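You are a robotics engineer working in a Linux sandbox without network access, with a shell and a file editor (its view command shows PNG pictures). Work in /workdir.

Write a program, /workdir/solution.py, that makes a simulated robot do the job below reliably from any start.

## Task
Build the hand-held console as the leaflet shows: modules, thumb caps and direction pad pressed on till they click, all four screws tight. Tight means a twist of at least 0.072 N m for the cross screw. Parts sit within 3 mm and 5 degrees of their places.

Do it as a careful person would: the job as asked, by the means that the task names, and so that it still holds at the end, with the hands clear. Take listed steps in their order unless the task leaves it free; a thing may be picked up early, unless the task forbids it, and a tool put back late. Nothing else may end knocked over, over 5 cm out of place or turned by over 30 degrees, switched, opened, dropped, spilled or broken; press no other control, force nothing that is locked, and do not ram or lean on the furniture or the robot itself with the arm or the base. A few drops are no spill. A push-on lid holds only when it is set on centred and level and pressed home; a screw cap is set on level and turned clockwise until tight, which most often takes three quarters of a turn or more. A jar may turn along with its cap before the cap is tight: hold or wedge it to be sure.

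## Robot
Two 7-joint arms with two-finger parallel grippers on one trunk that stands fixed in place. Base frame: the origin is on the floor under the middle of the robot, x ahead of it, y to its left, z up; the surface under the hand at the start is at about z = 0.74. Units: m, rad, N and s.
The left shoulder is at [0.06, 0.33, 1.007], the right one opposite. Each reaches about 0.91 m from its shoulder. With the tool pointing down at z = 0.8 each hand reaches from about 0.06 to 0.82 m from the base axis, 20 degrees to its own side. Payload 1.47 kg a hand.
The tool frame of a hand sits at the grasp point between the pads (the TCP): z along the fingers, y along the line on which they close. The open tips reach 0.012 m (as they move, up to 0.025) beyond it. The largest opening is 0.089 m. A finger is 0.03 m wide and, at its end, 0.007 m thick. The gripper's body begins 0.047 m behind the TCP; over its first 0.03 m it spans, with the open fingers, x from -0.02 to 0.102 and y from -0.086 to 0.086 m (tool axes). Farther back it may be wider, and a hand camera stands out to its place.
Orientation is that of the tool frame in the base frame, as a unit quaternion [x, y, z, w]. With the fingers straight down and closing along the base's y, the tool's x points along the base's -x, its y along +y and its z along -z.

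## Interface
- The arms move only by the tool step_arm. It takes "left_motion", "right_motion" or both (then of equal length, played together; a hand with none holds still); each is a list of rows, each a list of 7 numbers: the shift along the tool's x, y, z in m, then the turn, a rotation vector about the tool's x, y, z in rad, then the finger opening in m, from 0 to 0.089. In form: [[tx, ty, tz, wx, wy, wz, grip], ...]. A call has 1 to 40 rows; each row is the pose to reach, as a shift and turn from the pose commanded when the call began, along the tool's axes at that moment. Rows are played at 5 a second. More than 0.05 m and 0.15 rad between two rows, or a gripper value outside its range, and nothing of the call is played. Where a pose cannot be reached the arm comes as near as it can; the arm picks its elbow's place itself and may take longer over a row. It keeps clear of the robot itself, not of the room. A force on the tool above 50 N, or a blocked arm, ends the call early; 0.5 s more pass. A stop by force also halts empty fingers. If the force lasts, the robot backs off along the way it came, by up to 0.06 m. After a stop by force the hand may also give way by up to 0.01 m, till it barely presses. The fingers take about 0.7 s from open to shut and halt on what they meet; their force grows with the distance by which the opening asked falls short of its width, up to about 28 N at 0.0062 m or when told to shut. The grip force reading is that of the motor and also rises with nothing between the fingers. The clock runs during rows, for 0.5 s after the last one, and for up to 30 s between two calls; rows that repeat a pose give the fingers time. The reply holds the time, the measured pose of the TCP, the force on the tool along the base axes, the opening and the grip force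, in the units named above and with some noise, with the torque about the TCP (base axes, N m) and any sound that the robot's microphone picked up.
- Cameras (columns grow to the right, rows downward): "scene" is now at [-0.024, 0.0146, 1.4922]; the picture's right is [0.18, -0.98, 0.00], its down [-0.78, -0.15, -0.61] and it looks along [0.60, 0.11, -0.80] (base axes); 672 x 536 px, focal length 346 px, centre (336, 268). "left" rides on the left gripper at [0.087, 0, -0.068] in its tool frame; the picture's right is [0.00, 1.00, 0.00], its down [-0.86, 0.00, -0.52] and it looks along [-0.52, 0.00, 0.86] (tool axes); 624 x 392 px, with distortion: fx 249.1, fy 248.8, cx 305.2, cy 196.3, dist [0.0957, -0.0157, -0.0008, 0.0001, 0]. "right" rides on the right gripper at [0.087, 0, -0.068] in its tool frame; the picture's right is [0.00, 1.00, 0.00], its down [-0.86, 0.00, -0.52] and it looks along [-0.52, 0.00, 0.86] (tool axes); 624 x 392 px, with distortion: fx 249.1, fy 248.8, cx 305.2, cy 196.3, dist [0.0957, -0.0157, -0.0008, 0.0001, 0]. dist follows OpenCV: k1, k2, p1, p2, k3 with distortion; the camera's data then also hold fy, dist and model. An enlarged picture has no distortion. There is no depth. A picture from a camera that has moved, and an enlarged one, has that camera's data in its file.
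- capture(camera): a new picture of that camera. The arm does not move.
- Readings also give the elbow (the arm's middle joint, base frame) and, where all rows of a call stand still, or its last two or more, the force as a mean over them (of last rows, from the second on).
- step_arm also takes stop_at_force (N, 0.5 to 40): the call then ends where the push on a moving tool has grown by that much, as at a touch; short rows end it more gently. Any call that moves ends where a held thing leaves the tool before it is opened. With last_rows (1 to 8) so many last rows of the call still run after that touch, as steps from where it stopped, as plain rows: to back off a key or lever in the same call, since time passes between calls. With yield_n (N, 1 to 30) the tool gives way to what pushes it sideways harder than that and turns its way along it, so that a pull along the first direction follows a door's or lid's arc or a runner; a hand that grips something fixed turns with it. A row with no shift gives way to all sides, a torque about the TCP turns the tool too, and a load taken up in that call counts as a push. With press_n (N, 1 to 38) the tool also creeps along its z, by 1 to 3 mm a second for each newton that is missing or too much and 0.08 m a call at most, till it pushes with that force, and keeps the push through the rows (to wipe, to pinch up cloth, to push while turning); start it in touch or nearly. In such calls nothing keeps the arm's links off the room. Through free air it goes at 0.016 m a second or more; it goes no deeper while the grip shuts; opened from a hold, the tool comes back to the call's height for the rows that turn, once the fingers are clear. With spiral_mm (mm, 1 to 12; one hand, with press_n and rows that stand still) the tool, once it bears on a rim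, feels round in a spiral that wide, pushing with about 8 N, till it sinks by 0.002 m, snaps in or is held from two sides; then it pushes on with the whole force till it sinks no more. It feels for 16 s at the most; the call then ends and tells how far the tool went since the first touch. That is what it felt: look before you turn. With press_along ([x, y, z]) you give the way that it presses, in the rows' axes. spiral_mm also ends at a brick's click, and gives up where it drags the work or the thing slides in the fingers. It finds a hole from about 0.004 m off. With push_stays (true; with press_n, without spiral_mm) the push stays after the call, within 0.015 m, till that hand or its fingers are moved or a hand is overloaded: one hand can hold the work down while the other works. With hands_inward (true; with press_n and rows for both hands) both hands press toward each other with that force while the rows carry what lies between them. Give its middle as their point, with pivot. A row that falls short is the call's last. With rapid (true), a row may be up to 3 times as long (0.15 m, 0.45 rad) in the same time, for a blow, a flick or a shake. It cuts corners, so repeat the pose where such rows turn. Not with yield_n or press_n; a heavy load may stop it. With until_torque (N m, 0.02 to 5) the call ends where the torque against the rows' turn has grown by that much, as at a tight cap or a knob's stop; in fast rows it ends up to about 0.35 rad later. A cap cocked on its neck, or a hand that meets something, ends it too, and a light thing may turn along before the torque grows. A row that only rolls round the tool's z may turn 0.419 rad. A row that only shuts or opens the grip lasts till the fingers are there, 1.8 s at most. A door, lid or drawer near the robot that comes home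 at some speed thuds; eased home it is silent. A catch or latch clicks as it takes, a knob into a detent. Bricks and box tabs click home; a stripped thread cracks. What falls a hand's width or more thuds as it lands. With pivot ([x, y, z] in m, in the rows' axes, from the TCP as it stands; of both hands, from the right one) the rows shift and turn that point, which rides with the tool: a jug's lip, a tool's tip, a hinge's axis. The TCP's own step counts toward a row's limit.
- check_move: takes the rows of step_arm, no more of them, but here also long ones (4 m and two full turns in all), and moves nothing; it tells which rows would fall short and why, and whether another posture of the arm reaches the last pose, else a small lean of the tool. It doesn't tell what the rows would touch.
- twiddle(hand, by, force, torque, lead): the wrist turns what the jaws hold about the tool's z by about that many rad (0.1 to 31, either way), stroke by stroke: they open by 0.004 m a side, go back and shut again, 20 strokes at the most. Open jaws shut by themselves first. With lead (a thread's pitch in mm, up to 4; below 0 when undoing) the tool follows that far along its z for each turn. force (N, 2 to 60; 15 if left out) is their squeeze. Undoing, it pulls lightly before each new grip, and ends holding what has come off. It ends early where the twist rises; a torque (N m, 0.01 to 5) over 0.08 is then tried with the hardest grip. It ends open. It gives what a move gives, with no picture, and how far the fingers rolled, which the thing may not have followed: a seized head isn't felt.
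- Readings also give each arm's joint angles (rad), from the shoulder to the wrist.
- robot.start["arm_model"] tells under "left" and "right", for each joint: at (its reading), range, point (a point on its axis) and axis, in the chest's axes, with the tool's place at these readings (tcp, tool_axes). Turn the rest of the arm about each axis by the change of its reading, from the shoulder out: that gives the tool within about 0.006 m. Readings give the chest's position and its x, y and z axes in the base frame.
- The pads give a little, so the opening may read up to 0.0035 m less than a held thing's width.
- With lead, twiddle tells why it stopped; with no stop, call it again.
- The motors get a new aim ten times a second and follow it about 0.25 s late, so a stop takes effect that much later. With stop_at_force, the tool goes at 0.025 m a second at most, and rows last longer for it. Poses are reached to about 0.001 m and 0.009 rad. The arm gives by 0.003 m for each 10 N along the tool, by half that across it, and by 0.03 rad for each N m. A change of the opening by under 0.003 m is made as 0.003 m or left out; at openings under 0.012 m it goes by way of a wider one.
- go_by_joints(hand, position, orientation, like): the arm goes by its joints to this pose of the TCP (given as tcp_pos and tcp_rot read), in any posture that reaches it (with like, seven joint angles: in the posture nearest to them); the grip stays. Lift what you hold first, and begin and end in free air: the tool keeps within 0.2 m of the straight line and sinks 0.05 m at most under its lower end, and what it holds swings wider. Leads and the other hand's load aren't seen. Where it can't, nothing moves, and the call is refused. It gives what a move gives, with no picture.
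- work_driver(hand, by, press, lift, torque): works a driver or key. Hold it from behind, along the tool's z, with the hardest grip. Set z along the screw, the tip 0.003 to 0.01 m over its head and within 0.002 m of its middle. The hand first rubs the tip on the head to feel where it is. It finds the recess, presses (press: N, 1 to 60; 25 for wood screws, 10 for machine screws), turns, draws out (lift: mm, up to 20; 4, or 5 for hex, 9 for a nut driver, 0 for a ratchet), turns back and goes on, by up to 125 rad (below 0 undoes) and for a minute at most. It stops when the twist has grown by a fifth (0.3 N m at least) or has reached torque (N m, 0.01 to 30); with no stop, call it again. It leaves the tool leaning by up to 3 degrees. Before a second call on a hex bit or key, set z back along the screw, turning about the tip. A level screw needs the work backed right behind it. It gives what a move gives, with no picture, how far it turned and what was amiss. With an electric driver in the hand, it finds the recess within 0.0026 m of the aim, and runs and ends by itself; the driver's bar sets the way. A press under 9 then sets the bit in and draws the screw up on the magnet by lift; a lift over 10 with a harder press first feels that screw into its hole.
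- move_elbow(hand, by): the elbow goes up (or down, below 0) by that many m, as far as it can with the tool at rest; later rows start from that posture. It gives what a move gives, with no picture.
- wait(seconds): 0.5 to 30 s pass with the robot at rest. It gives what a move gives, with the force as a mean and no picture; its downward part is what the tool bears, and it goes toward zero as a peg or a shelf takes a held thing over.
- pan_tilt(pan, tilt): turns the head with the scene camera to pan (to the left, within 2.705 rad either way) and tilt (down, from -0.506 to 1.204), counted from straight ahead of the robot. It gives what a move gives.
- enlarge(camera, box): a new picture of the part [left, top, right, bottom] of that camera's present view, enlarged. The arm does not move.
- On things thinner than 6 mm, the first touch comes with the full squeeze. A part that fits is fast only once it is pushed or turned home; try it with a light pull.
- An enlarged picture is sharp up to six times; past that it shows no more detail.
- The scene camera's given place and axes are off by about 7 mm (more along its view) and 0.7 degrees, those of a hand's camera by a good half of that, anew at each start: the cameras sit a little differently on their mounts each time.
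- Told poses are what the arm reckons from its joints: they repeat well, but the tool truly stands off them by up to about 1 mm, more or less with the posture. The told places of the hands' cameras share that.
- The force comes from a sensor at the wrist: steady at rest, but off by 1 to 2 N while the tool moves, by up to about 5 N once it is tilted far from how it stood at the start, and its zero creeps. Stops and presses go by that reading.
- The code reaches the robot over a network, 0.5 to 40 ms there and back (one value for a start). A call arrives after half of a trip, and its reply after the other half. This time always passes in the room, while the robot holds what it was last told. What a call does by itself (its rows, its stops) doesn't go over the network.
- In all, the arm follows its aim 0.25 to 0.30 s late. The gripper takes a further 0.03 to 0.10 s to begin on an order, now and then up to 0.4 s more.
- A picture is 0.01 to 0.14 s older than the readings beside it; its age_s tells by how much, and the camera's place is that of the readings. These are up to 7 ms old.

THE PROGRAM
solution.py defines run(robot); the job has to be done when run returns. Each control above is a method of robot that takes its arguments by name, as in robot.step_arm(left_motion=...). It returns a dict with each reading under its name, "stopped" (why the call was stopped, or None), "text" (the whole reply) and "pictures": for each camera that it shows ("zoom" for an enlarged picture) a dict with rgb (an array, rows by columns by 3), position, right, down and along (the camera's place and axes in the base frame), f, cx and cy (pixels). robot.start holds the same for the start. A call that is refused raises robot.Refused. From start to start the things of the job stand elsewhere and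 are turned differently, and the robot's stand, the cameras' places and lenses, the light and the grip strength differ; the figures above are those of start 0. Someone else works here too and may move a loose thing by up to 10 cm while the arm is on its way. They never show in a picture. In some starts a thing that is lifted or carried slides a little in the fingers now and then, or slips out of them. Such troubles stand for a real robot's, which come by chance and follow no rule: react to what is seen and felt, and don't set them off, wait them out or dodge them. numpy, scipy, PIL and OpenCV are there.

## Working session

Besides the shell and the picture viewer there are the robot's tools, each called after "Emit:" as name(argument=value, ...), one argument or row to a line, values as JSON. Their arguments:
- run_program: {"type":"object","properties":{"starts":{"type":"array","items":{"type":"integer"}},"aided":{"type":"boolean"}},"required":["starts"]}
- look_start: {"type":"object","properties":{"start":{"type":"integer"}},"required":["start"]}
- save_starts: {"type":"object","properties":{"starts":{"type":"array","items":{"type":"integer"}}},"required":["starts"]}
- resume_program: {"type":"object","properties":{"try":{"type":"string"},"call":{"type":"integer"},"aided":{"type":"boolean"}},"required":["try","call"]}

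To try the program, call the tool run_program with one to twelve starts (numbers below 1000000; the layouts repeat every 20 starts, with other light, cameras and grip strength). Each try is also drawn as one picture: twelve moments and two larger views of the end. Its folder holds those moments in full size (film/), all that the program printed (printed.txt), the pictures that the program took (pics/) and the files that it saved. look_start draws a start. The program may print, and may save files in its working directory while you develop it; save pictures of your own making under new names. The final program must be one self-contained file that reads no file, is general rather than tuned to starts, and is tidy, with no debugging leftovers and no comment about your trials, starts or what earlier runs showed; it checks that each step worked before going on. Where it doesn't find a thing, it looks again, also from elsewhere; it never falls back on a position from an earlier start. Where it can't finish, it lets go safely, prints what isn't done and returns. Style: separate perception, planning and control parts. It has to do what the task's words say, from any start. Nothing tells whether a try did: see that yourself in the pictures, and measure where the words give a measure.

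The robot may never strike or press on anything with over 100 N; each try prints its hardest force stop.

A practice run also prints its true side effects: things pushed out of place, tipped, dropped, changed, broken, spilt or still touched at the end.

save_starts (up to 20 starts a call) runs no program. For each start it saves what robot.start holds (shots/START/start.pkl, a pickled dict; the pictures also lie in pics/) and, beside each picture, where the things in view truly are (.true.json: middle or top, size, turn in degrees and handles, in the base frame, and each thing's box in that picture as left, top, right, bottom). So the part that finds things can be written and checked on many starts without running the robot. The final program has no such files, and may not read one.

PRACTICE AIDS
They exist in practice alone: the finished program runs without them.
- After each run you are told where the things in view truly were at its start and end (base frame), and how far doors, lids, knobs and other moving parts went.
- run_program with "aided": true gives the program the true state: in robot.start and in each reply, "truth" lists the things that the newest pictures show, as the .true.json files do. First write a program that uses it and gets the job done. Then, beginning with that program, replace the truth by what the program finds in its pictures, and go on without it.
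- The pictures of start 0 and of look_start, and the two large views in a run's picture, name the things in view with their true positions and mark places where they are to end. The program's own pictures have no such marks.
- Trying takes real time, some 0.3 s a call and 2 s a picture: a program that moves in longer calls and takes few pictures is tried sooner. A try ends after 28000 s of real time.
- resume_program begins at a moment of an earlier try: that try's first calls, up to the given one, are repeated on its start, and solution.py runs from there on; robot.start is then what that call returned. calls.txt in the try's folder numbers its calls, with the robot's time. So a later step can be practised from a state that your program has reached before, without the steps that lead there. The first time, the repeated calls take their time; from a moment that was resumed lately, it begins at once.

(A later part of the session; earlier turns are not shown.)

```bash
cd /workdir && wc -l src/* && cat mk && cat dev/harness.py dev/m1.py dev/m2.py && cat src/g_job*
```

```text
    99 src/a_geometry.py
   280 src/b_models.py
   255 src/c_vision.py
   325 src/d_survey.py
   489 src/e_planning.py
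   349 src/f_control.py
   719 src/g_job.py
  2516 total
#!/bin/bash
cd /workdir
if [ -n "$1" ]; then cat src/*.py dev/harness.py dev/$1.py > solution.py; else cat src/*.py > solution.py; fi
python3 -m py_compile solution.py && (python3 -m pyflakes solution.py 2>/dev/null | grep -v redefinition | head)


# ---------------- dev harness
import sys, glob, pickle, time, traceback, os, re
np.set_printoptions(precision=2, suppress=True, linewidth=220)
_LOG = open('log.txt', 'w', buffering=1)
_print = print
def print(*a):
    _print(*a, file=_LOG)
    if not str(a[0]).startswith(('short by', 'crown', 'seated', 'tug', 'head at', 'driven', 'twists')): _SAID.append(' '.join(map(str, a)))
_SAID = []
def log(*a): _print(*a, file=_LOG)
def fmt(X): return '(%.1f %.1f %.1f yaw %.1f tilt %.1f)' % (*(X[:3, 3] * 1e3), np.degrees(yaw_of(X)), np.degrees(tilt_of(X)))
SHAPES = {s.name + ('*' if isinstance(s, Turned) else ''): s for s in globals().values() if isinstance(s, Shape)}
class Spy:
    def __init__(s, r, n=0): s.r = r; s.n = n; s.start = r.start; s.Refused = r.Refused; s.t = time.time(); s.truth = {}; s.pics = 0
    def __getattr__(s, name):
        f = getattr(s.r, name)
        def call(**k):
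            t = time.time()
            try: o = f(**k)
            except s.Refused as e: log('  REFUSED', name, e); s.n += COUNT_REFUSED; raise
            s.n += 1
            for x in o.get('truth', []) or []: s.truth.setdefault(x['name'], []).append(x)
            if name in ('enlarge', 'capture'):
                for p in o['pictures'].values(): p['n'] = s.n
                return o
            side = k.get('hand') or ('left' if 'left_motion' in k else 'right')
            rows = k.get(side + '_motion'); rest = {a: b for a, b in k.items() if not a.endswith('motion') and a not in ('hand', 'position', 'orientation', 'like')}
            extra = ' | '.join(l for l in o['text'].split('\n') if l.strip() and not re.match(r'(time|left_|right_|chest|head pan|truth|left joints allow|right joints allow)', l))
            R = Rotation.from_quat(o[side + '_tcp_rot']).as_matrix()
            log('  #%d t%.0f r%.1f %s %s' % (s.n, o['time'], time.time() - t, name[:4], side[0]), '%dx%s' % (len(rows), np.array(rows[-1]) * 1e3) if rows else np.array(o[side + '_joint angles']), rest or '',
                'p', np.array(o[side + '_tcp_pos']) * 1e3, 'F', np.array(o[side + '_force']), 'M', np.array(o[side + '_moment']) * 1e3, 'w%.1f g%.0f' % (o[side + '_grip_width'] * 1e3, o[side + '_grasp_force']), extra[:400], 'STOP:' + o['stopped'] if o.get('stopped') else '')
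            return o
        return call
COUNT_REFUSED = 1
_view = View.__init__
def _vinit(s, picture, *a, **k): _view(s, picture, *a, **k); s.n = picture.get('n', 0); s.picture = picture
View.__init__ = _vinit
_FITS = []
_T0 = time.time()
def _show(x): return x.name if isinstance(x, Shape) else x.side if isinstance(x, Hand) else x.shape.name if isinstance(x, (Step, Found)) else fmt(x) if getattr(x, 'shape', 0) == (4, 4) else ('way %.2f %s' % (x.cost, x.hand.side if x.hand else '') + (' w%.0f slant %.2f' % (x.grip.width * 1e3, x.grip.slant) if x.grip else '') + (' to ' + fmt(x.goal) if x.goal is not None else '')) if isinstance(x, Way) else ''
def _wrap(C, name):
    f = getattr(C, name)
    def g(s, *a, **k):
        if C is not Planner: log('>', name, *map(_show, a), '[%.0fs]' % (time.time() - _T0))
        r = f(s, *a, **k)
        if C is Planner and getattr(a[1], 'clutter', 0) is not None: log('>', name, _show(r))
        return r
    setattr(C, name, g)
for _C in (Workshop, Lookout, Handler, Fitter, Fastener):
    for _n in [n for n in vars(_C) if n[0] != '_' and n not in ('use', 'snaps', 'clicked', 'photograph_seat', 'holder', 'tip_height', 'persist', 'tasks', 'fitting', 'driver_back', 'work_through', 'hover_over') and not n.startswith('sight') and callable(getattr(_C, n))]: _wrap(_C, _n)
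_wrap(Planner, 'to_seat'); _wrap(Planner, 'to_relay')
_depth = [0]
def _spyfit(name):
    f = globals()[name]
    def g(shape, *a, **k):
        _depth[0] += 1
        try: r = f(shape, *a, **k)
        finally: _depth[0] -= 1
        if _depth[0] == 0:
            views = next(x for x in a if isinstance(x, list) and x and isinstance(x[0], View))
            rating, res = (r[0] if r else (0, None)) if isinstance(r, list) else r if isinstance(r, tuple) else (-1, r)
            if res is not None and len(views[0].covers):
                log('   ', name, shape.name, [v.n for v in views], fmt(res.pose), 'q%.2f s%.0f' % (res.quality, res.support), 'rating %.2f' % rating if rating >= 0 else '',
                    'moved', untwist(inverse(a[1]) @ res.pose @ inverse(a[0])) * 1e3 if name == 'held_fit' else untwist(inverse(a[0]) @ res.pose) * 1e3 if getattr(a[0], 'shape', 0) == (4, 4) else '')
                if len(views[0].covers): _FITS.append((name, [n for n, x in SHAPES.items() if x is shape][0], res.pose, a[0] if getattr(a[0], 'shape', 0) == (4, 4) else None, [(v.n, {k: x for k, x in v.picture.items() if k != 'rgb'}, v.mount, v.covers) for v in views]))
        return r
    globals()[name] = g
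for _n in ('fit', 'settle_fit', 'track', 'best_turn', 'recognise', 'held_fit', 'seated_fit'): _spyfit(_n)
_bf = blade_fit
def blade_fit(pose, views, doubt, swinging):
    _depth[0] += 1
    try: r = _bf(pose, views, doubt, swinging)
    finally: _depth[0] -= 1
    log('    blade_fit', [v.n for v in views], 'q%.2f c%.2f' % (r.quality, tip_contrast(r.pose, views)), 'tip moved', apply(inverse(pose) @ r.pose, (0, 0, DRIVER_TIP)) * 1e3 + [0, 0, 103.3])
    _FITS.append(('blade', 'blade*', r.pose, pose, [(v.n, {k: x for k, x in v.picture.items() if k != 'rgb'}, v.mount, v.covers) for v in views]))
    return r
_cm = camera_mount
def camera_mount(s):
    r = _cm(s); log('    mount', untwist(r[0]) * 1e3, fmt(r[1]), np.array(r[2]) * 1e3); return r
_hm = head_mount
def head_mount(l):
    r = _hm(l); log('    head', untwist(r) * 1e3, len(l)); return r
class _P(pickle.Pickler):
    def persistent_id(s, o):
        if isinstance(o, Spy): return ('robot',)
        if isinstance(o, Shape): return ('shape', [n for n, x in SHAPES.items() if x is o][0])
        if isinstance(o, Survey): return ('survey', [v.picture for v in o.views], o.views[0].mount)
        if isinstance(o, type) and o.__name__ in globals() and globals()[o.__name__] is o and o.__module__ == Workshop.__module__: return ('class', o.__name__)
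def checkpoint(shop, tag):
    with open('ck_%s.pkl' % tag, 'wb') as f: _P(f).dump((shop.robot.n, shop))
    log('CHECKPOINT', tag, 'call', shop.robot.n)
def restore(robot, path):
    spy = Spy(robot)
    class U(pickle.Unpickler):
        def persistent_load(s, p):
            return spy if p[0] == 'robot' else SHAPES[p[1]] if p[0] == 'shape' else globals()[p[1]] if p[0] == 'class' else Survey([View(x, *p[2:]) for x in p[1]], BENCH)
    spy.n, shop = U(open(path, 'rb')).load()
    return shop
def resume(robot, path, n=None):
    shop = restore(robot, glob.glob('/workdir/runs/' + path)[0])
    if n: shop.robot.n = n
    if not hasattr(shop, 'handler'):
        shop.handler = Handler(shop.planner, shop.lookout)
        shop.fitter = Fitter(shop.console, shop.planner, shop.lookout, shop.handler)
        shop.fastener = Fastener(shop.hands, shop.console, shop.planner, shop.lookout, shop.handler)
    if not hasattr(shop.lookout, 'landmarks'): shop.lookout.landmarks = []; shop.lookout.room.half_width = 0.225
    for h in shop.hands:
        if not hasattr(h.arm, 'barred'): a = h.arm; a.barred = []; a.posts = np.array([a.shoulder, a.shoulder * [1, -1, 1], a.shoulder * [-1, 0, 1]])[:, :2]
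    if not hasattr(shop.fitter, 'snaps_before'): shop.fitter.snaps_before = {}; shop.fastener.begun = set()
    if 'left_tcp_pos' in robot.start:
        for h in shop.hands: h.note(robot.start); h.centre, h.moves = h.reading, 1
    return shop
def go(shop, first=0, last=99):
    tasks = shop.tasks(); persist = Workshop.persist
    def logged(s, action, arguments):
        k = next((k for k, t in enumerate(tasks) if t[1] == action and t[2] == arguments), None)
        if k is not None: log('TASK', k, tasks[k][0])
        ok = persist(s, action, arguments)
        if k is not None and ok: checkpoint(s, k)
        return ok
    Workshop.persist = logged
    rest = shop.work_through(tasks[first:last + 1])
    print('FAILED ' + rest[0][0] if rest else 'DONE')
    Workshop.persist = persist
    if last == 99: shop.stand_down()
def run(robot):
    try: main(robot)
    except Exception: log(traceback.format_exc()); _SAID.append(" < ".join(f.name for f in traceback.extract_tb(sys.exc_info()[2])[::-1] if f.name != "g") + " " + repr(sys.exc_info()[1]))
    pickle.dump(_FITS, open('fits.pkl', 'wb'))
    _print('\n'.join(_SAID)[-1500:])
def main(robot):
    go(Workshop(Spy(robot)))
def main(robot):
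    # resumes at the checkpoint named in dev/ck.txt: "RUN K LAST"
    name, k, last = open('/workdir/dev/ck.txt').read().split()
    Workshop.TRIES = 3
    go(resume(robot, '%s*/ck_%s.pkl' % (name, k)), int(k) + 1, int(last))

# ======================================================================== the job: looking

class Lookout:
    """Moves the cameras to where they are needed, and keeps what they have shown."""

    def __init__(self, robot, hands, room, console, planner):
        self.robot, self.hands, self.room, self.console, self.planner = robot, hands, room, console, planner
        self.head = Camera(robot, "scene", robot.start["pictures"]["scene"])
        self.survey = None
        self.taken, self.refuted, self.landmarks, self.last_seen = [], [], [], {}

    def use(self, hand):
        for other in self.hands:
            if other is not hand:
                other.park()
        return hand

    def look_over_bench(self, pan=0.1):
        for hand in self.hands:
            hand.park()
        self.robot.pan_tilt(pan=pan, tilt=0.88)
        mount = head_mount(self.landmarks)
        camera = View(self.robot.capture(camera="scene")["pictures"]["scene"], mount).camera
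        area = np.array([(x, y, BENCH) for x in (0.2, 0.94) for y in (-0.5, 0.7)])
        pictures = self.head.pictures(camera, area, 0.7 * MM, 8)
        self.survey = Survey([View(picture, mount) for picture in pictures], BENCH)
        self.taken = []
        foot = self.survey.leaflet()
        if foot is not None:
            self.room.foot, self.room.half_width = shift(-0.004 if len(self.landmarks) > 3 else -0.009) @ foot, 0.225

    def candidates(self, shape):
        survey = self.survey
        points = survey.plan.points
        allowed = (points[..., 0] < 0.9) & (points[..., 1] < 0.6) & (points[..., 1] > -0.47)
        allowed &= ~survey.covered_by(LEAFLET, shift(0.02) @ self.room.foot, 0.012)
        for hand in self.hands:
            sight = np.cross(hand.arm.shoulder - survey.plan.eye, unit(points - survey.plan.eye))
            allowed &= np.linalg.norm(sight, axis=2) > SHOULDER_RADIUS
        if self.console.pose is not None and shape is not BACK:
            allowed &= ~survey.covered_by(BACK, self.console.pose, 0)
        for place in [place for kind, place in self.taken if kind is shape]:
            allowed &= ~survey.covered_by(shape, place, 8 * MM)
        rated = [(rating * 0.4 ** sum(kind is shape and apart(pose, place) < 0.015 for kind, place in self.refuted), pose)
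                 for rating, pose in survey.candidates(shape, allowed)]
        return [pose for _, pose in sorted(rated, key=lambda entry: -entry[0])]

    def as_surveyed(self, shape, pose):
        """Where the head camera shows a part that a hand's camera has found at this pose."""
        return track(shape, flat(*pose[:2, 3], BENCH, yaw_of(pose)), self.survey.views, 0.03).pose

    def hover_over(self, point, distance):
        """Brings a hand's camera over the point. Returns the hand, or None where none gets there."""
        way = self.planner.viewpoint(point, distance, self.hands)
        if np.isinf(way.cost):
            return None
        hand = self.use(way.hand)
        hand.rise()
        if hand.load is None:
            hand.opening = WIDE_OPEN
        hand.travel(way.goal)
        if hand.load is None and hand.width < WIDE_OPEN - 0.005:
            hand.set_fingers(WIDE_OPEN)
        return hand

    def inspect(self, shape, guess, doubt, astray=False):
        """Looks closely for the part near a guessed pose. Returns None where it is not there.

        A part that has gone `astray` may lie askew, in the console or on top of something; that takes two looks.
        """
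        area = square_round(shift(z=0.025 * astray) @ guess, shape.radius + doubt)
        hand = self.hover_over(area.mean(axis=0), max(0.19, 1.9 * (shape.radius + doubt)))
        if hand is None:
            return None
        step, leaning = float(np.clip(shape.radius / 60, 0.35 * MM, 1.5 * MM)), leaning_of(shape, astray)
        wide = hand.photograph(area, step / 2, 2)
        rests = shape.rests if hand.calibrated else np.linspace(-0.008, 0.008, 4)
        if astray:
            rests = np.array([0, PLATE]) if shape is LYING_SCREW else np.linspace(0, PLATE, 8)
            hand.travel(self.planner.first_within_reach(
                hand, [hand.pose @ shift(*aside) for aside in ((0, 0.045), (0, -0.045), (0.04, 0))]))
            wide += hand.photograph(area, step / 2, 2)
        rated = recognise(shape, wide, guess[:2, 3] - doubt, guess[:2, 3] + doubt, hand.bench + rests, step, leaning)
        poses = [result.pose for rating, result in rated if rating > 0.3 and not self.console.holds(shape, result.pose)]
        if not poses:
            return None
        views = hand.photograph(bounds(shape, poses[0], 0.004), 0.15 * MM, 3) + (wide if astray else [])
        rating, result = best_turn(shape, poses[0], views, step, leaning)
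        if rating < 0.55:
            return None
        on_bench = not self.console.beneath(result.pose)
        return Found(shape, result.pose, Clutter(wide, shape, result.pose, hand.bench) if on_bench else None)

    def find_console(self):
        """Looks for the console round its last place, first from afar and then closely. A fallen part may hide it."""
        shell = self.console.top_shell()
        before = self.console.pose_of(shell)
        guesses = search(shell, self.survey.views, before[:2, 3] - 0.13, before[:2, 3] + 0.13, before[2, 3], 2.5 * MM,
                         yaw_of(before) + np.arange(-1.5, 1.5, 0.02), 2)
        for _, guess in guesses[:1] + [(0, levelled(before))] + guesses[1:]:
            hand = self.hover_over(guess[:3, 3], 0.26)
            if hand is not None:
                views = hand.photograph(bounds(shell, guess, 0.025), 0.3 * MM, 3)
                result = track(shell, guess, views, 0.025, self.console.blockers(but=shell))
                if result.quality > 0.55:
                    self.console.correct(shell, result.pose)
< truncated lines 260-573 >
...ests, and pushes one that has to click. Tells whether it went in."""
        def short():
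            return hand.pose[2, 3] - target[2, 3]
        free, is_screw = hand.rest(), step.shape is LYING_SCREW
        leading = apply(LYING_SCREW.own, [(0, 0, SCREW_TIP)]) if is_screw else corners_of(step.shape)[::2] * 0.7
        hand.settle(shift(z=step.entry + 0.0025) @ target, apply(hand.load.hold, leading))
        for attempt in range(3):
            before = short()
            if step.snug and attempt:
                hand.feel_in()
            else:
                hand.feel_down(before + (-0.003 if step.shape is FRONT else 0.0015), *((1.5, 0.4 * MM) if is_screw else ()))
                if step.snug:
                    hand.press(step.forces[:1])
            hand.rest()
            print("short by", round(1e3 * short(), 2))
            if self.clicked(step):
                return True
            if short() < step.slack or (before - short() < 0.4 * MM and attempt >= step.snug):
                break
        if short() >= step.slack and not hand.tug(free):
            return False
        return not step.forces or hand.press(step.forces) or not hand.load.grip.bearing

    def press_home(self, hand, step, pose):
        """Presses on the part's top with the shut fingers. Tells whether that ends at the height it should."""
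        yaw = yaw_of(pose) + wrap(yaw_of(hand.pose) - yaw_of(pose), np.pi) if step.snug else yaw_of(hand.pose)
        tool = flat(*apply(pose, step.crown), yaw) @ DOWN @ shift(z=-finger_reach(0))
        hand.set_fingers(0)
        hand.travel(shift(z=0.012) @ tool)
        hand.feel_down(0.02, pace=1 * MM)
        hand.press((10, 18) if self.clicked(step) else (10, 18, 26, 34))
        miss = hand.lowest_point() - apply(self.console.pose @ step.seat, step.crown)[2]
        print("crown", miss * 1e3)
        hand.withdraw()
        return abs(miss) < 2 * MM

    def bring(self, step):
        """Fetches the part and leaves it in its seat. Returns the hand and the part's pose."""
        way = self.fetch(step)
        hand, seat = way.hand, inverse(self.console.pose) @ way.goal
        self.snaps_before[step] = self.snaps()
        across = (seat @ way.grip.tool)[:3, 1]
        nudges = [shift(*(x * np.cross(UP, across) + y * across) * MM) for x, y in self.NUDGES]
        if not any(self.lower(hand, step, self.offer(hand, step, nudge @ seat)) for nudge in nudges):
            hand.arm.barred.append(hand.pose)
            raise Setback(f"the {step.shape.name} does not go into its place")
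        pose = self.lookout.last_seen[step.shape] = hand.pose @ hand.load.hold
        hand.let_go(way.grip.width + RELEASE)
        hand.withdraw()
        return hand, pose

    def install(self, step):
        """Fits the step's part. One that an earlier try has left in its seat stays there, unless it would not click."""
        hand, pose = self.lookout.recheck_seat(step) if step in self.snaps_before else (None, None)
        fast = hand is not None and self.clicked(step)
        if pose is None:
            hand, pose = (hand, self.console.pose @ step.seat) if fast else self.bring(step)
        maybe_askew = step.snug and not step.grips[0].bearing
        if step.forces and (maybe_askew or not self.clicked(step)):
            self.press_home(hand, step, pose)
            if not self.clicked(step):
                del self.snaps_before[step]
                raise Setback(f"the {step.shape.name} does not click home")
        sits = self.lookout.sight_seated(hand, step) is not None
        if not sits and not (step.forces and self.press_home(hand, step, self.console.pose @ step.seat)):
            if fast:
                del self.snaps_before[step]
            raise Setback(f"the {step.shape.name} does not sit in its place")
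        self.console.fitted.append((step.shape.body, step.seat))
        self.lookout.last_seen.pop(step.shape)


class Fastener:
    """Works with the screwdriver. One hand takes it by the neck, the other takes it over from behind and drives."""

    def __init__(self, hands, console, planner, lookout, handler):
        self.hands, self.console, self.planner, self.lookout, self.handler = hands, console, planner, lookout, handler
        self.home = self.beside = self.driving = None
        self.begun = set()

    def holder(self):
        return next((hand for hand in self.hands if hand.load is not None and hand.load.shape is LYING_DRIVER), None)

    def pick_up(self, hands, home):
        """Takes the screwdriver from the bench with one of the hands, so that it can be laid at its `home`."""
        found = self.lookout.find(LYING_DRIVER)
        self.home = found.pose if self.home is None else self.home
        way = self.planner.choose(found, [(0, self.home if home else found.pose)], LOOSE_GRIPS[LYING_DRIVER],
                                  self.planner.bench_cost, hands)
        if np.isinf(way.cost):
            raise Setback("no hand reaches the screwdriver")
        self.handler.pick(LYING_DRIVER, way)
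        way.hand.set_fingers(0)

    def take_from_behind(self):
        """Returns the hand that drives, with the screwdriver in it."""
        if self.holder() is None:
            self.driving = self.planner.driving_hand()
            self.pick_up([hand for hand in self.hands if hand is not self.driving], home=False)
        giver = self.holder()
        if giver is not self.driving:
            self.lookout.use(giver)
            self.lookout.sight_load(giver)
            self.beside = inverse(spun(giver.load.hold @ LYING_DRIVER.own, UP))
            giver.travel(self.planner.meeting(giver, self.driving, self.beside) @ self.beside)
            self.lookout.sight_load(giver)
            driver = spun(giver.pose @ giver.load.hold @ LYING_DRIVER.own, giver.pose[:3, 2])
            self.handler.pass_over(giver, self.driving, driver, FROM_BEHIND, HANDLE_WIDTH)
        return self.lookout.use(self.driving)

    def hover(self, hand, step, x, y, height):
        """Brings the tip over a point of the console, measuring both on the way."""
        def target(rise):
            point = apply(self.console.pose, (x, y, height + rise))
            way = self.planner.upright(hand, point, tip_of(hand.load))
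            if np.isinf(way.cost):
                raise Setback("the screwdriver does not reach the screw")
            return way.goal
        for rise, doubt, play in ((0.014, 0.008, 6 * MM), (0.002, 0.003, 0)):
            hand.travel(target(rise))
            self.lookout.sight_console(FRONT, self.lookout.photograph_seat(hand, step), doubt)
            self.lookout.sight_blade(hand, play)
        hand.settle(target(0), [tip_of(hand.load)], 0.5 * MM)

    def feel_plate(self, hand, step):
        """Touches the front shell beside the screw. Returns the height of the tip at the touch."""
        self.hover(hand, step, step.seat[0, 3] * 0.87, step.seat[1, 3], PLATE + 0.009)
        hand.rest()
        if not hand.feel_down(0.02, 2):
            raise Setback("the screwdriver's tip does not meet the front shell")
        touch = apply(hand.pose, tip_of(hand.load))
        error = apply(inverse(self.console.pose), touch)[2] - PLATE
        hand.load.hold = shift(z=error) @ hand.load.hold
        hand.lift(0.017)
        return touch[2] - error

    def tighten(self, step):
        """Drives a screw until it bears the proof torque. The tip in a seated screw is level with the shell's face."""
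        def height():
            return apply(hand.pose, tip_of(hand.load))[2] - plate
        hand = self.take_from_behind()
        plate = self.feel_plate(hand, step)
        self.hover(hand, step, *step.seat[:2, 3], PLATE + 0.014)
        hand.rest()
        on_head = hand.feel_down(height() + 1.5 * MM, 2)
        print("head at", round(height() * 1e3, 1))
        beside = height() < 2.5 * MM and step not in self.begun
        hand.lift(0.006)
        if not on_head:
            raise Undone(step)
        if beside:
            raise Setback("the screwdriver's tip misses the screw")
        self.begun.add(step)
        tight = hand.drive(tip_of(hand.load), plate)
        seated = height() < 2.6 * MM
        print("driven", tight, round(height() * 1e3, 1), tip_of(hand.load) * 1e3)
        hand.roll(tip_of(hand.load), -0.1, back=3 * MM)
        hand.lift(0.025)
        if not (tight and seated):
            raise Setback("the screw is not driven home")

    def put_back(self):
        if self.holder() is None:
            self.pick_up(self.hands, home=True)
        elif self.holder() is self.driving and self.beside is not None:
            giver, taker = self.driving, next(hand for hand in self.hands if hand is not self.driving)
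            self.lookout.use(giver).travel(self.planner.meeting(taker, giver, self.beside) @ FROM_BEHIND)
            self.lookout.sight_blade(giver)
            driver = spun(giver.pose @ giver.load.hold @ LYING_DRIVER.own, giver.pose[:3, 0])
            self.handler.pass_over(giver, taker, driver, self.beside, giver.load.grip.width + 1 * MM)
            own = taker.load.hold @ LYING_DRIVER.own
            wanted = inverse(taker.load.grip.tool) @ LYING_DRIVER.own
            taker.load.hold = spun(own, wanted[:3, 0]) @ inverse(LYING_DRIVER.own)
        self.beside = None
        self.handler.put_down(self.holder(), self.home)
        found = self.lookout.find(LYING_DRIVER)
        if apart(found.pose, self.home) > 0.025 or abs(wrap(yaw_of(found.pose) - yaw_of(self.home))) > 0.3:
            raise Setback("the screwdriver does not lie in its place")


# ======================================================================== the job: the order of work

class Workshop:
    """Builds the console step by step, and takes stock and tries again after a setback."""

    TRIES = 5

    def __init__(self, robot):
        self.robot = robot
        room = Room()
        self.hands = [Hand(robot, side, room) for side in ("left", "right")]
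        self.console = Console()
        self.planner = Planner(self.hands, room, self.console)
        self.lookout = Lookout(robot, self.hands, room, self.console, self.planner)
        self.handler = Handler(self.planner, self.lookout)
        self.fitter = Fitter(self.console, self.planner, self.lookout, self.handler)
        self.fastener = Fastener(self.hands, self.console, self.planner, self.lookout, self.handler)

    def set_up(self):
        """Learns how the cameras sit, and lays the back shell where both hands can work on it."""
        lookout, (left, right) = self.lookout, self.hands
        self.console.pose, self.console.fitted = None, []
        if lookout.survey is None:
            lookout.look_over_bench()
        found = lookout.find(BACK)
        if not left.calibrated:
            found.pose = lookout.calibrate(left, found.pose)
        seen_at = lookout.as_surveyed(BACK, found.pose)
        spot = work_spot(lookout.survey, seen_at, [hand.arm.shoulder for hand in self.hands])
        if not np.allclose(spot, levelled(seen_at)):
            spot = flat(*(spot[:3, 3] + found.pose[:3, 3] - seen_at[:3, 3]),
                        yaw_of(found.pose) + wrap(yaw_of(spot) - yaw_of(seen_at)))
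            way = self.planner.choose(found, [(0, spot)], LOOSE_GRIPS[BACK], self.planner.bench_cost, [left])
            if np.isfinite(way.cost):
                self.handler.pick(BACK, way)
                self.handler.put_down(left, spot)
                found = lookout.find(BACK)
        self.console.pose = lookout.calibrate(right, found.pose)
        self.console.fitted = [(BACK, np.eye(4))]
        lookout.look_over_bench()

    def fitting(self, steps):
        return [(f"fit the {step.shape.name}", self.fitter.install, [step]) for step in steps]

    def driver_back(self):
        return "put the screwdriver back", self.fastener.put_back, []

    def tasks(self):
        """What is to be done, in the leaflet's order: each a name, an action and its arguments."""
        return ([("lay out the back shell", self.set_up, [])] + self.fitting(INNER_STEPS + SCREW_STEPS)
                + [("tighten a screw", self.fastener.tighten, [step]) for step in SCREW_STEPS]
                + [self.driver_back()] + self.fitting(OUTER_STEPS))

    def clear_hands(self):
        """Opens fingers that hold nothing to be kept, and lifts both hands."""
        for hand in self.hands:
            if not hand.parked:
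                if hand.load is None:
                    hand.set_fingers(max(hand.opening, hand.width + 8 * MM))
                    hand.withdraw()
                hand.rise()

    def take_stock(self):
        """Looks at the bench and the console afresh, and lays a held part aside."""
        self.clear_hands()
        self.lookout.look_over_bench()
        if self.console.pose is not None:
            self.lookout.find_console()
        for hand in self.hands:
            if hand.load is not None and hand.load.shape is not LYING_DRIVER:
                self.handler.put_down(hand, self.planner.aside(hand, self.lookout.survey))

    def persist(self, action, arguments):
        """Tells whether the action succeeded within a few tries."""
        for hand in self.hands:
            hand.arm.barred.clear()
        for attempt in range(self.TRIES):
            try:
                if attempt:
                    self.take_stock()
                action(*arguments)
                return True
            except (Setback, self.robot.Refused) as trouble:
                print(f"setback: {trouble}")
                if isinstance(trouble, Slip):
                    self.lookout.last_seen[trouble.shape] = trouble.pose
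        return False

    def work_through(self, tasks):
        """Does the tasks in turn, fitting anew a part that has left its seat. Returns those that are not done."""
        for _ in range(self.TRIES):
            try:
                while tasks and self.persist(*tasks[0][1:]):
                    tasks = tasks[1:]
                break
            except Undone as undone:
                print(f"setback: {undone}")
                self.console.remove(undone.step)
                self.lookout.last_seen[undone.step.shape] = self.console.pose @ undone.step.seat
                tasks = [self.driver_back()] + self.fitting([undone.step]) + tasks
        return tasks

    def stand_down(self):
        """Lays down whatever is still held and takes the hands clear."""
        if self.fastener.holder() is not None:
            self.persist(self.fastener.put_back, [])
        if any(hand.load is not None for hand in self.hands):
            self.persist(self.take_stock, [])
        self.persist(self.clear_hands, [])
        for hand in self.hands:
            self.persist(hand.park, [])


def run(robot):
    shop = Workshop(robot)
    left_over = shop.work_through(shop.tasks())
    shop.stand_down()
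    print("Not done: " + "; ".join(name for name, _, _ in left_over) if left_over else "The console is built.")
```

```bash
cd /workdir && sed -n 105,430p src/g_job.py
```

```text
                result = track(shell, guess, views, 0.025, self.console.blockers(but=shell))
                if result.quality > 0.55:
                    self.console.correct(shell, result.pose)
                    break

    def search_console(self, shape):
        """Looks for a part that has fallen into the console or onto it."""
        looks = (self.inspect(shape, self.console.pose @ shift(x), 0.052, astray=True) for x in (0, -0.078, 0.078))
        return next(filter(None, looks), None) if self.console.fitted else None

    def find_again(self, shape, place):
        """Looks for a part that has lain, or has left the fingers, about there."""
        place = flat(*place[:2, 3], BENCH, yaw_of(place))
        found = None if self.console.beneath(place) else self.inspect(shape, place, 0.03)
        found = found or self.inspect(shape, place, 0.035, astray=True)
        return found or (self.search_console(shape) if self.console.beneath(place, 0.03) else None)

    def find_on_bench(self, shape):
        """Looks over the bench, with the head turned several ways, until a close look confirms the part."""
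        for pan in (-0.15, 0.35, 0.1):
            for guess in self.candidates(shape)[:3]:
                found = self.inspect(shape, guess, 0.045 if shape is BACK else 0.028)
                if found is not None:
                    view = self.survey.views[0]
                    if shape.radius > 0.012:
                        self.landmarks.append((view.told, apply(inverse(view.camera), guess[:3, 3]), found.pose[:3, 3]))
                    return found
                self.refuted.append((shape, guess))
            self.look_over_bench(pan)
        return None

    def find(self, shape):
        """Finds a loose part, wherever it is."""
        place = self.last_seen.pop(shape, None)
        found = None if place is None else self.find_again(shape, place)
        if found is None:
            if place is not None or (shape is LYING_SCREW and any(kind is not shape for kind, _ in self.taken)):
                self.look_over_bench()
            found = self.find_on_bench(shape) or self.search_console(shape)
        if found is None:
            raise Setback(f"no {shape.name} is to be seen")
        return found

    def calibrate(self, hand, pose):
        """Finds how the hand's camera sits, by looking at the back shell from many sides. Returns the shell's pose."""
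        self.use(hand).set_fingers(WIDE_OPEN)
        poses = self.planner.calibration_poses(hand, pose)
        if len(poses) < 3:
            raise Setback("the back shell cannot be seen from enough sides")
        sightings = []
        for tool in poses:
            try:
                hand.travel(tool)
            except Setback:
                continue
            views = hand.photograph(bounds(BACK, pose, 0.008), 0.2 * MM, 3)
            doubt = 0.014 if len(sightings) < 3 else 0.005
            result = track(BACK, pose, views, doubt, rises=np.arange(0.001 - doubt, doubt, 0.004))
            result = fit(BACK, result.pose, views, [0.005] * 3 + [0.02] * 3, np.array([1.5, 1, 0.6, 0.4]) * MM)
            if result.quality > 0.7:
                sightings.append((views[0].told, hand.mount, result))
                hand.mount, pose, misses = camera_mount(sightings)
        if len(sightings) < min(5, len(poses)) or np.median(misses) > 1.2 * MM:
            hand.mount = np.eye(4)
            raise Setback("the looks at the back shell do not agree")
        hand.bench, hand.calibrated = pose[2, 3], True
        return pose

    def sight_loose(self, hand, shape, pose):
        """Measures a part that lies within a few millimetres of the pose. Returns its pose and the pictures."""
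        views = hand.photograph(bounds(shape, pose, 0.008), most=2)
        blockers = self.console.blockers()
        if tilt_of(pose) > 0.06:
            result = settle_fit(shape, pose, views, 0.003, 0.06, blockers)
        else:
            result = track(shape, levelled(pose), views, 0.006, blockers)
        if result.quality < 0.5:
            raise Setback(f"the {shape.name} is no longer where it was")
        return result.pose, views

    def sight_again(self, hand, shape, pose, earlier):
        """Sharpens a part's pose by a second look from another place."""
        views = hand.photograph(bounds(shape, pose, 0.003), most=2)
        blockers = self.console.blockers()
        pose = settle_fit(shape, pose, earlier + views, 1 * MM, 0.02, blockers).pose
        if settle_fit(shape, pose, views, 0.6 * MM, blockers=blockers).quality < 0.4:
            raise Setback(f"the {shape.name} is no longer where it was")
        return pose

    def sight_load(self, hand, sure=True):
        """Measures how the part sits between the fingers. Unless it has to be `sure`, a poor look is let pass."""
        load = hand.load
        views = hand.photograph(bounds(load.shape, hand.pose @ load.hold, 0.005), most=3)
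        result = held_fit(load.shape, load.hold, hand.pose, views)
        if result.quality >= 0.45:
            load.hold = inverse(hand.pose) @ result.pose
        elif sure:
            raise Setback(f"the {load.shape.name} does not sit in the fingers as it should")

    def sight_offered(self, hand, giver, driver, from_behind):
        """Measures where the screwdriver is that the other hand holds out at about this pose."""
        views = hand.photograph(bounds(LYING_DRIVER, driver @ inverse(LYING_DRIVER.own), 0.005), most=3)
        for view in views:
            view.covers.append((gripper_solids(giver.width), giver.pose))
        if from_behind:
            result = blade_fit(driver, views, 6 * MM, swinging=False)
        else:
            result = fit(DRIVER, driver, views, [0.003] * 3 + [0.005, 0.005, 1e-4], np.geomspace(5 * MM, 0.6 * MM, 6))
        if result.quality < 0.45:
            raise Setback("the screwdriver is not where the other hand holds it out")
        return result.pose

    def photograph_seat(self, hand, step):
        seat = self.console.pose @ step.seat
        reach = max(0.05, step.shape.radius + 0.015)
        points = bounds(step.guide, self.console.pose_of(step.guide), 0.003)
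        views = hand.photograph(seat[:3, 3] + np.clip(points - seat[:3, 3], -reach, reach), most=3)
        if hand.load is not None:
            for view in views:
                view.covers.append((hand.load.shape.solids, hand.pose @ hand.load.hold))
        return views

    def sight_console(self, guide, views, doubt):
        """Corrects the console's pose by one of its parts."""
        before, blockers = self.console.pose_of(guide), self.console.blockers(but=guide)
        if doubt > 1.5 * MM:
            result = track(guide, levelled(before), views, doubt, blockers)
        else:
            result = settle_fit(guide, before, views, doubt, 0.004, blockers)
        if result.quality < 0.45:
            raise Setback("the console is no longer where it was")
        self.console.correct(guide, result.pose)

    def sight_seated(self, hand, step):
        """Looks from two places whether the part is in its seat. Returns its pose, or else None."""
        console, body = self.console, step.shape.body
        tool, views = hand.pose, []
        hand.opening = WIDE_OPEN
        for backs in ((0,), (0.07, 0.04, 0.02, -0.03)):
            hand.travel(self.planner.first_within_reach(hand, [shift(z=0.015) @ tool @ shift(-back) for back in backs]))
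            views += hand.photograph(bounds(body, console.pose @ step.seat, 0.03), most=2)
        if body is not FRONT:
            blockers = console.blockers(but=step.guide) + [(body.solids, console.pose @ step.seat)]
            guide = track(step.guide, levelled(console.pose_of(step.guide)), views, 0.008, blockers)
            if guide.quality < 0.45:
                return None
            console.correct(step.guide, guide.pose)
        result = seated_fit(body, console.pose @ step.seat, views, console.blockers(), step.slack)
        miss = untwist(inverse(console.pose @ step.seat) @ result.pose)
        print("seated", body.name, miss * 1e3, round(result.quality, 2))
        level = miss[2] < step.slack + 1 * MM and np.linalg.norm(miss[3:5]) < (0.2 if body is SCREW else 0.04 if step.snug else 0.07)
        return result.pose if result.quality > 0.5 and level and np.linalg.norm(miss[:2]) < 2.8 * MM else None

    def recheck_seat(self, step):
        """Looks whether a part that was last seen near its seat has ended in it. Returns the hand that looked, and the pose."""
        seat, place = self.console.pose @ step.seat, self.last_seen.get(step.shape)
        if place is None or apart(place, seat) > 0.04:
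            return None, None
        hand = self.hover_over(seat[:3, 3], max(0.17, 1.7 * step.shape.radius))
        return hand, None if hand is None else self.sight_seated(hand, step)

    def sight_blade(self, hand, doubt=6 * MM):
        """Measures how the screwdriver that is held from behind sits in the hand."""
        own = hand.load.hold @ LYING_DRIVER.own
        views = hand.photograph(square_round(hand.pose @ own @ shift(z=DRIVER_TIP), 0.025), 0.1 * MM)
        result = blade_fit(hand.pose @ own, views, doubt, swinging=True)
        if result.quality < 0.5:
            raise Setback("the screwdriver does not sit in the fingers as it should")
        hand.load.hold = inverse(hand.pose) @ result.pose @ inverse(LYING_DRIVER.own)


# ======================================================================== the job: handling

class Handler:
    """Takes things up, lays them down and passes the screwdriver from hand to hand."""

    def __init__(self, planner, lookout):
        self.planner, self.lookout = planner, lookout

    def pick(self, shape, way):
        """Takes the part, after a last look from the side of the fingers and from just above it."""
        hand, grip, lookout = way.hand, way.grip, self.lookout
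        lookout.last_seen[shape] = way.start
        lookout.use(hand).rise()
        hand.opening = grip.opening
        lift = shift(z=max(0.0, shape.size[2] - grip.tips) + 0.012)
        hand.travel(self.planner.first_within_reach(
            hand, [lift @ way.start @ grip.tool @ shift(-back, 0, -0.02) for back in (0.05, 0.025, 0)]))
        if abs(hand.width - grip.opening) > 3 * MM:
            hand.set_fingers(grip.opening)
        pose, views = lookout.sight_loose(hand, shape, way.start)
        hand.travel(lift @ pose @ grip.tool)
        pose = lookout.sight_again(hand, shape, pose, views)
        grasp = pose @ grip.tool
        self.planner.failed_grasps.append(grasp)
        if grip.slant:
            lift = shift(*-lift[2, 3] / abs(grasp[2, 2]) * grasp[:3, 2])
        hand.settle(lift @ grasp, tolerance=0.4 * MM)
        touches = not hand.glide(shift(z=1.5 * MM * grip.bearing) @ grasp, 1.5 * MM, stop_at_force=3.5)
        if hand.pose[2, 3] - grasp[2, 3] > max(1.2 * MM, 3.2 * MM - grip.tips) and touches:
            raise Setback(f"the fingers met something beside the {shape.name}")
        if shape is LYING_SCREW and (touches or hand.feel_down(4 * MM)):
            pose, touches = shift(z=hand.lowest_point() - pose[2, 3]) @ pose, True
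        if grip.bearing:
            hand.feel_down(3.5 * MM, 1.5, 0.4 * MM)
            pose = shift(z=hand.lowest_point() - grip.tips - pose[2, 3]) @ pose
        elif touches:
            hand.lift(1 * MM)
        else:
            hand.settle(grasp, tolerance=0.7 * MM)
        hand.close_on(grip.width)
        least = SHANK_WIDTH if shape is LYING_SCREW and grip.slant > 0.2 else grip.width
        if not least - 3.6 * MM < hand.width < grip.width + 2.5 * MM:
            raise Setback(f"the fingers did not close on the {shape.name}")
        hold, width = inverse(hand.pose) @ pose, hand.width
        hold[1, 3] = inverse(grip.tool)[1, 3]
        if not hand.lift(0.006, 2 * MM, stop_at_force=8):
            raise Setback(f"the {shape.name} does not come away")
        self.planner.failed_grasps.pop()
        hand.load = Load(shape, hold, width, grip, pose)
        lookout.taken.append((shape, pose))
        hand.check_load()
        hand.rise()

    def put_down(self, hand, pose):
        """Sets the held part on the bench."""
        load = hand.load
        pose = flat(*pose[:2, 3], hand.bench, yaw_of(pose))
        self.lookout.use(hand).travel(hand.raised(pose @ inverse(load.hold)))
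        self.lookout.sight_load(hand, sure=False)
        hand.travel(shift(z=0.02) @ pose @ inverse(load.hold))
        hand.feel_down(0.024, pace=1 * MM)
        self.lookout.last_seen[load.shape] = hand.pose @ load.hold
        hand.let_go(load.grip.opening)
        hand.withdraw()

    def pass_over(self, giver, taker, driver, tool, width):
        """Passes the screwdriver, which the giver holds at the pose `driver`, to a hand that takes it at `tool`."""
        taker.opening = width + 0.028
        taker.travel(driver @ tool @ shift(z=-0.1))
        taker.set_fingers(taker.opening)
        try:
            for back in (0.1, 0.06):
                taker.glide(driver @ tool @ shift(z=-back), 0.01)
                driver = self.lookout.sight_offered(taker, giver, driver, from_behind=tool is FROM_BEHIND)
            if not taker.glide(driver @ tool, 0.005, stop_at_force=4):
                raise Setback("the hand met something as it reached for the screwdriver")
            taker.set_fingers(0)
            if abs(taker.width - width) > 4 * MM:
                raise Setback("the fingers did not close on the screwdriver")
        except Setback:
            taker.let_go(width + 0.028)
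            taker.back_off(0.09, 0.01)
            raise
        hold = inverse(taker.pose) @ driver @ inverse(LYING_DRIVER.own)
        load = Load(LYING_DRIVER, hold, taker.width, giver.load.grip, giver.load.source)
        giver.let_go(giver.width + 0.025)
        giver.back_off(0.08, 0.01)
        taker.load = load
        giver.park()


class Fitter:
    """Brings parts to their seats in the console."""

    NUDGES = [(0, 0), (0, 0), (0.9, 0), (-0.9, 0), (0, 0.7), (0, -0.7)]

    def __init__(self, console, planner, lookout, handler):
        self.console, self.planner, self.lookout, self.handler = console, planner, lookout, handler
        self.snaps_before = {}

    def snaps(self):
        return sum(hand.snaps for hand in self.planner.hands)

    def clicked(self, step):
        return bool(step.forces) and self.snaps() > self.snaps_before[step]

    def fetch(self, step):
        """Takes up the step's part so that it can be fitted, by way of a place on the bench if need be."""
        for last in (False, False, True):
            found = self.lookout.find(step.shape)
            way = self.planner.to_seat(step, found)
            if way.cost > 4 and not last:
                self.lookout.look_over_bench()
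                relay = self.planner.to_relay(step, found, self.lookout.survey)
                if relay.cost + 1 < way.cost:
                    self.handler.pick(step.shape, relay)
                    self.handler.put_down(relay.hand, relay.goal)
                    continue
            if np.isinf(way.cost):
                self.lookout.refuted.append((step.shape, found.pose))
                raise Setback(f"no hand can bring the {step.shape.name} to its place")
            self.handler.pick(step.shape, way)
            return way

    def offer(self, hand, step, seat):
        """Brings the held part close over its seat, measuring both on the way. Returns the tool's pose at the seat."""
        def target():
            return self.console.pose @ seat @ inverse(hand.load.hold)
        lookout = self.lookout
        asides = {FRONT: [(0, 0.1), (0, -0.1), (0, 0.06), (0, -0.06)], LYING_SCREW: [(0, 0, -0.03)]}.get(
            step.shape, [(-0.06, 0), (-0.04, 0), (-0.02, 0)])
        hand.travel(self.planner.first_within_reach(
            hand, [shift(z=step.entry + 0.03) @ target() @ shift(*aside) for aside in asides + [(0, 0)]]))
        lookout.sight_load(hand)
        views = lookout.photograph_seat(hand, step)
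        lookout.sight_console(step.guide, views, 0.006)
        opening, planned = hand.load.grip.width + RELEASE, self.console.pose @ seat @ hand.load.grip.tool
        if self.planner.cramp(target(), opening) > max(1.8, self.planner.cramp(planned, opening) + 1):
            raise Setback(f"the {step.shape.name} has slid in the fingers")
        hand.travel(shift(z=step.entry + 0.005) @ target())
        lookout.sight_load(hand)
        lookout.sight_console(step.guide, views + lookout.photograph_seat(hand, step), 0.8 * MM)
        return target()

    def lower(self, hand, step, target):
        """Lowers the held part until it rests, and pushes one that has to click. Tells whether it went in."""
        def short():
            return hand.pose[2, 3] - target[2, 3]
        free, is_screw = hand.rest(), step.shape is LYING_SCREW
        leading = apply(LYING_SCREW.own, [(0, 0, SCREW_TIP)]) if is_screw else corners_of(step.shape)[::2] * 0.7
        hand.settle(shift(z=step.entry + 0.0025) @ target, apply(hand.load.hold, leading))
        for attempt in range(3):
            before = short()
            if step.snug and attempt:
                hand.feel_in()
```

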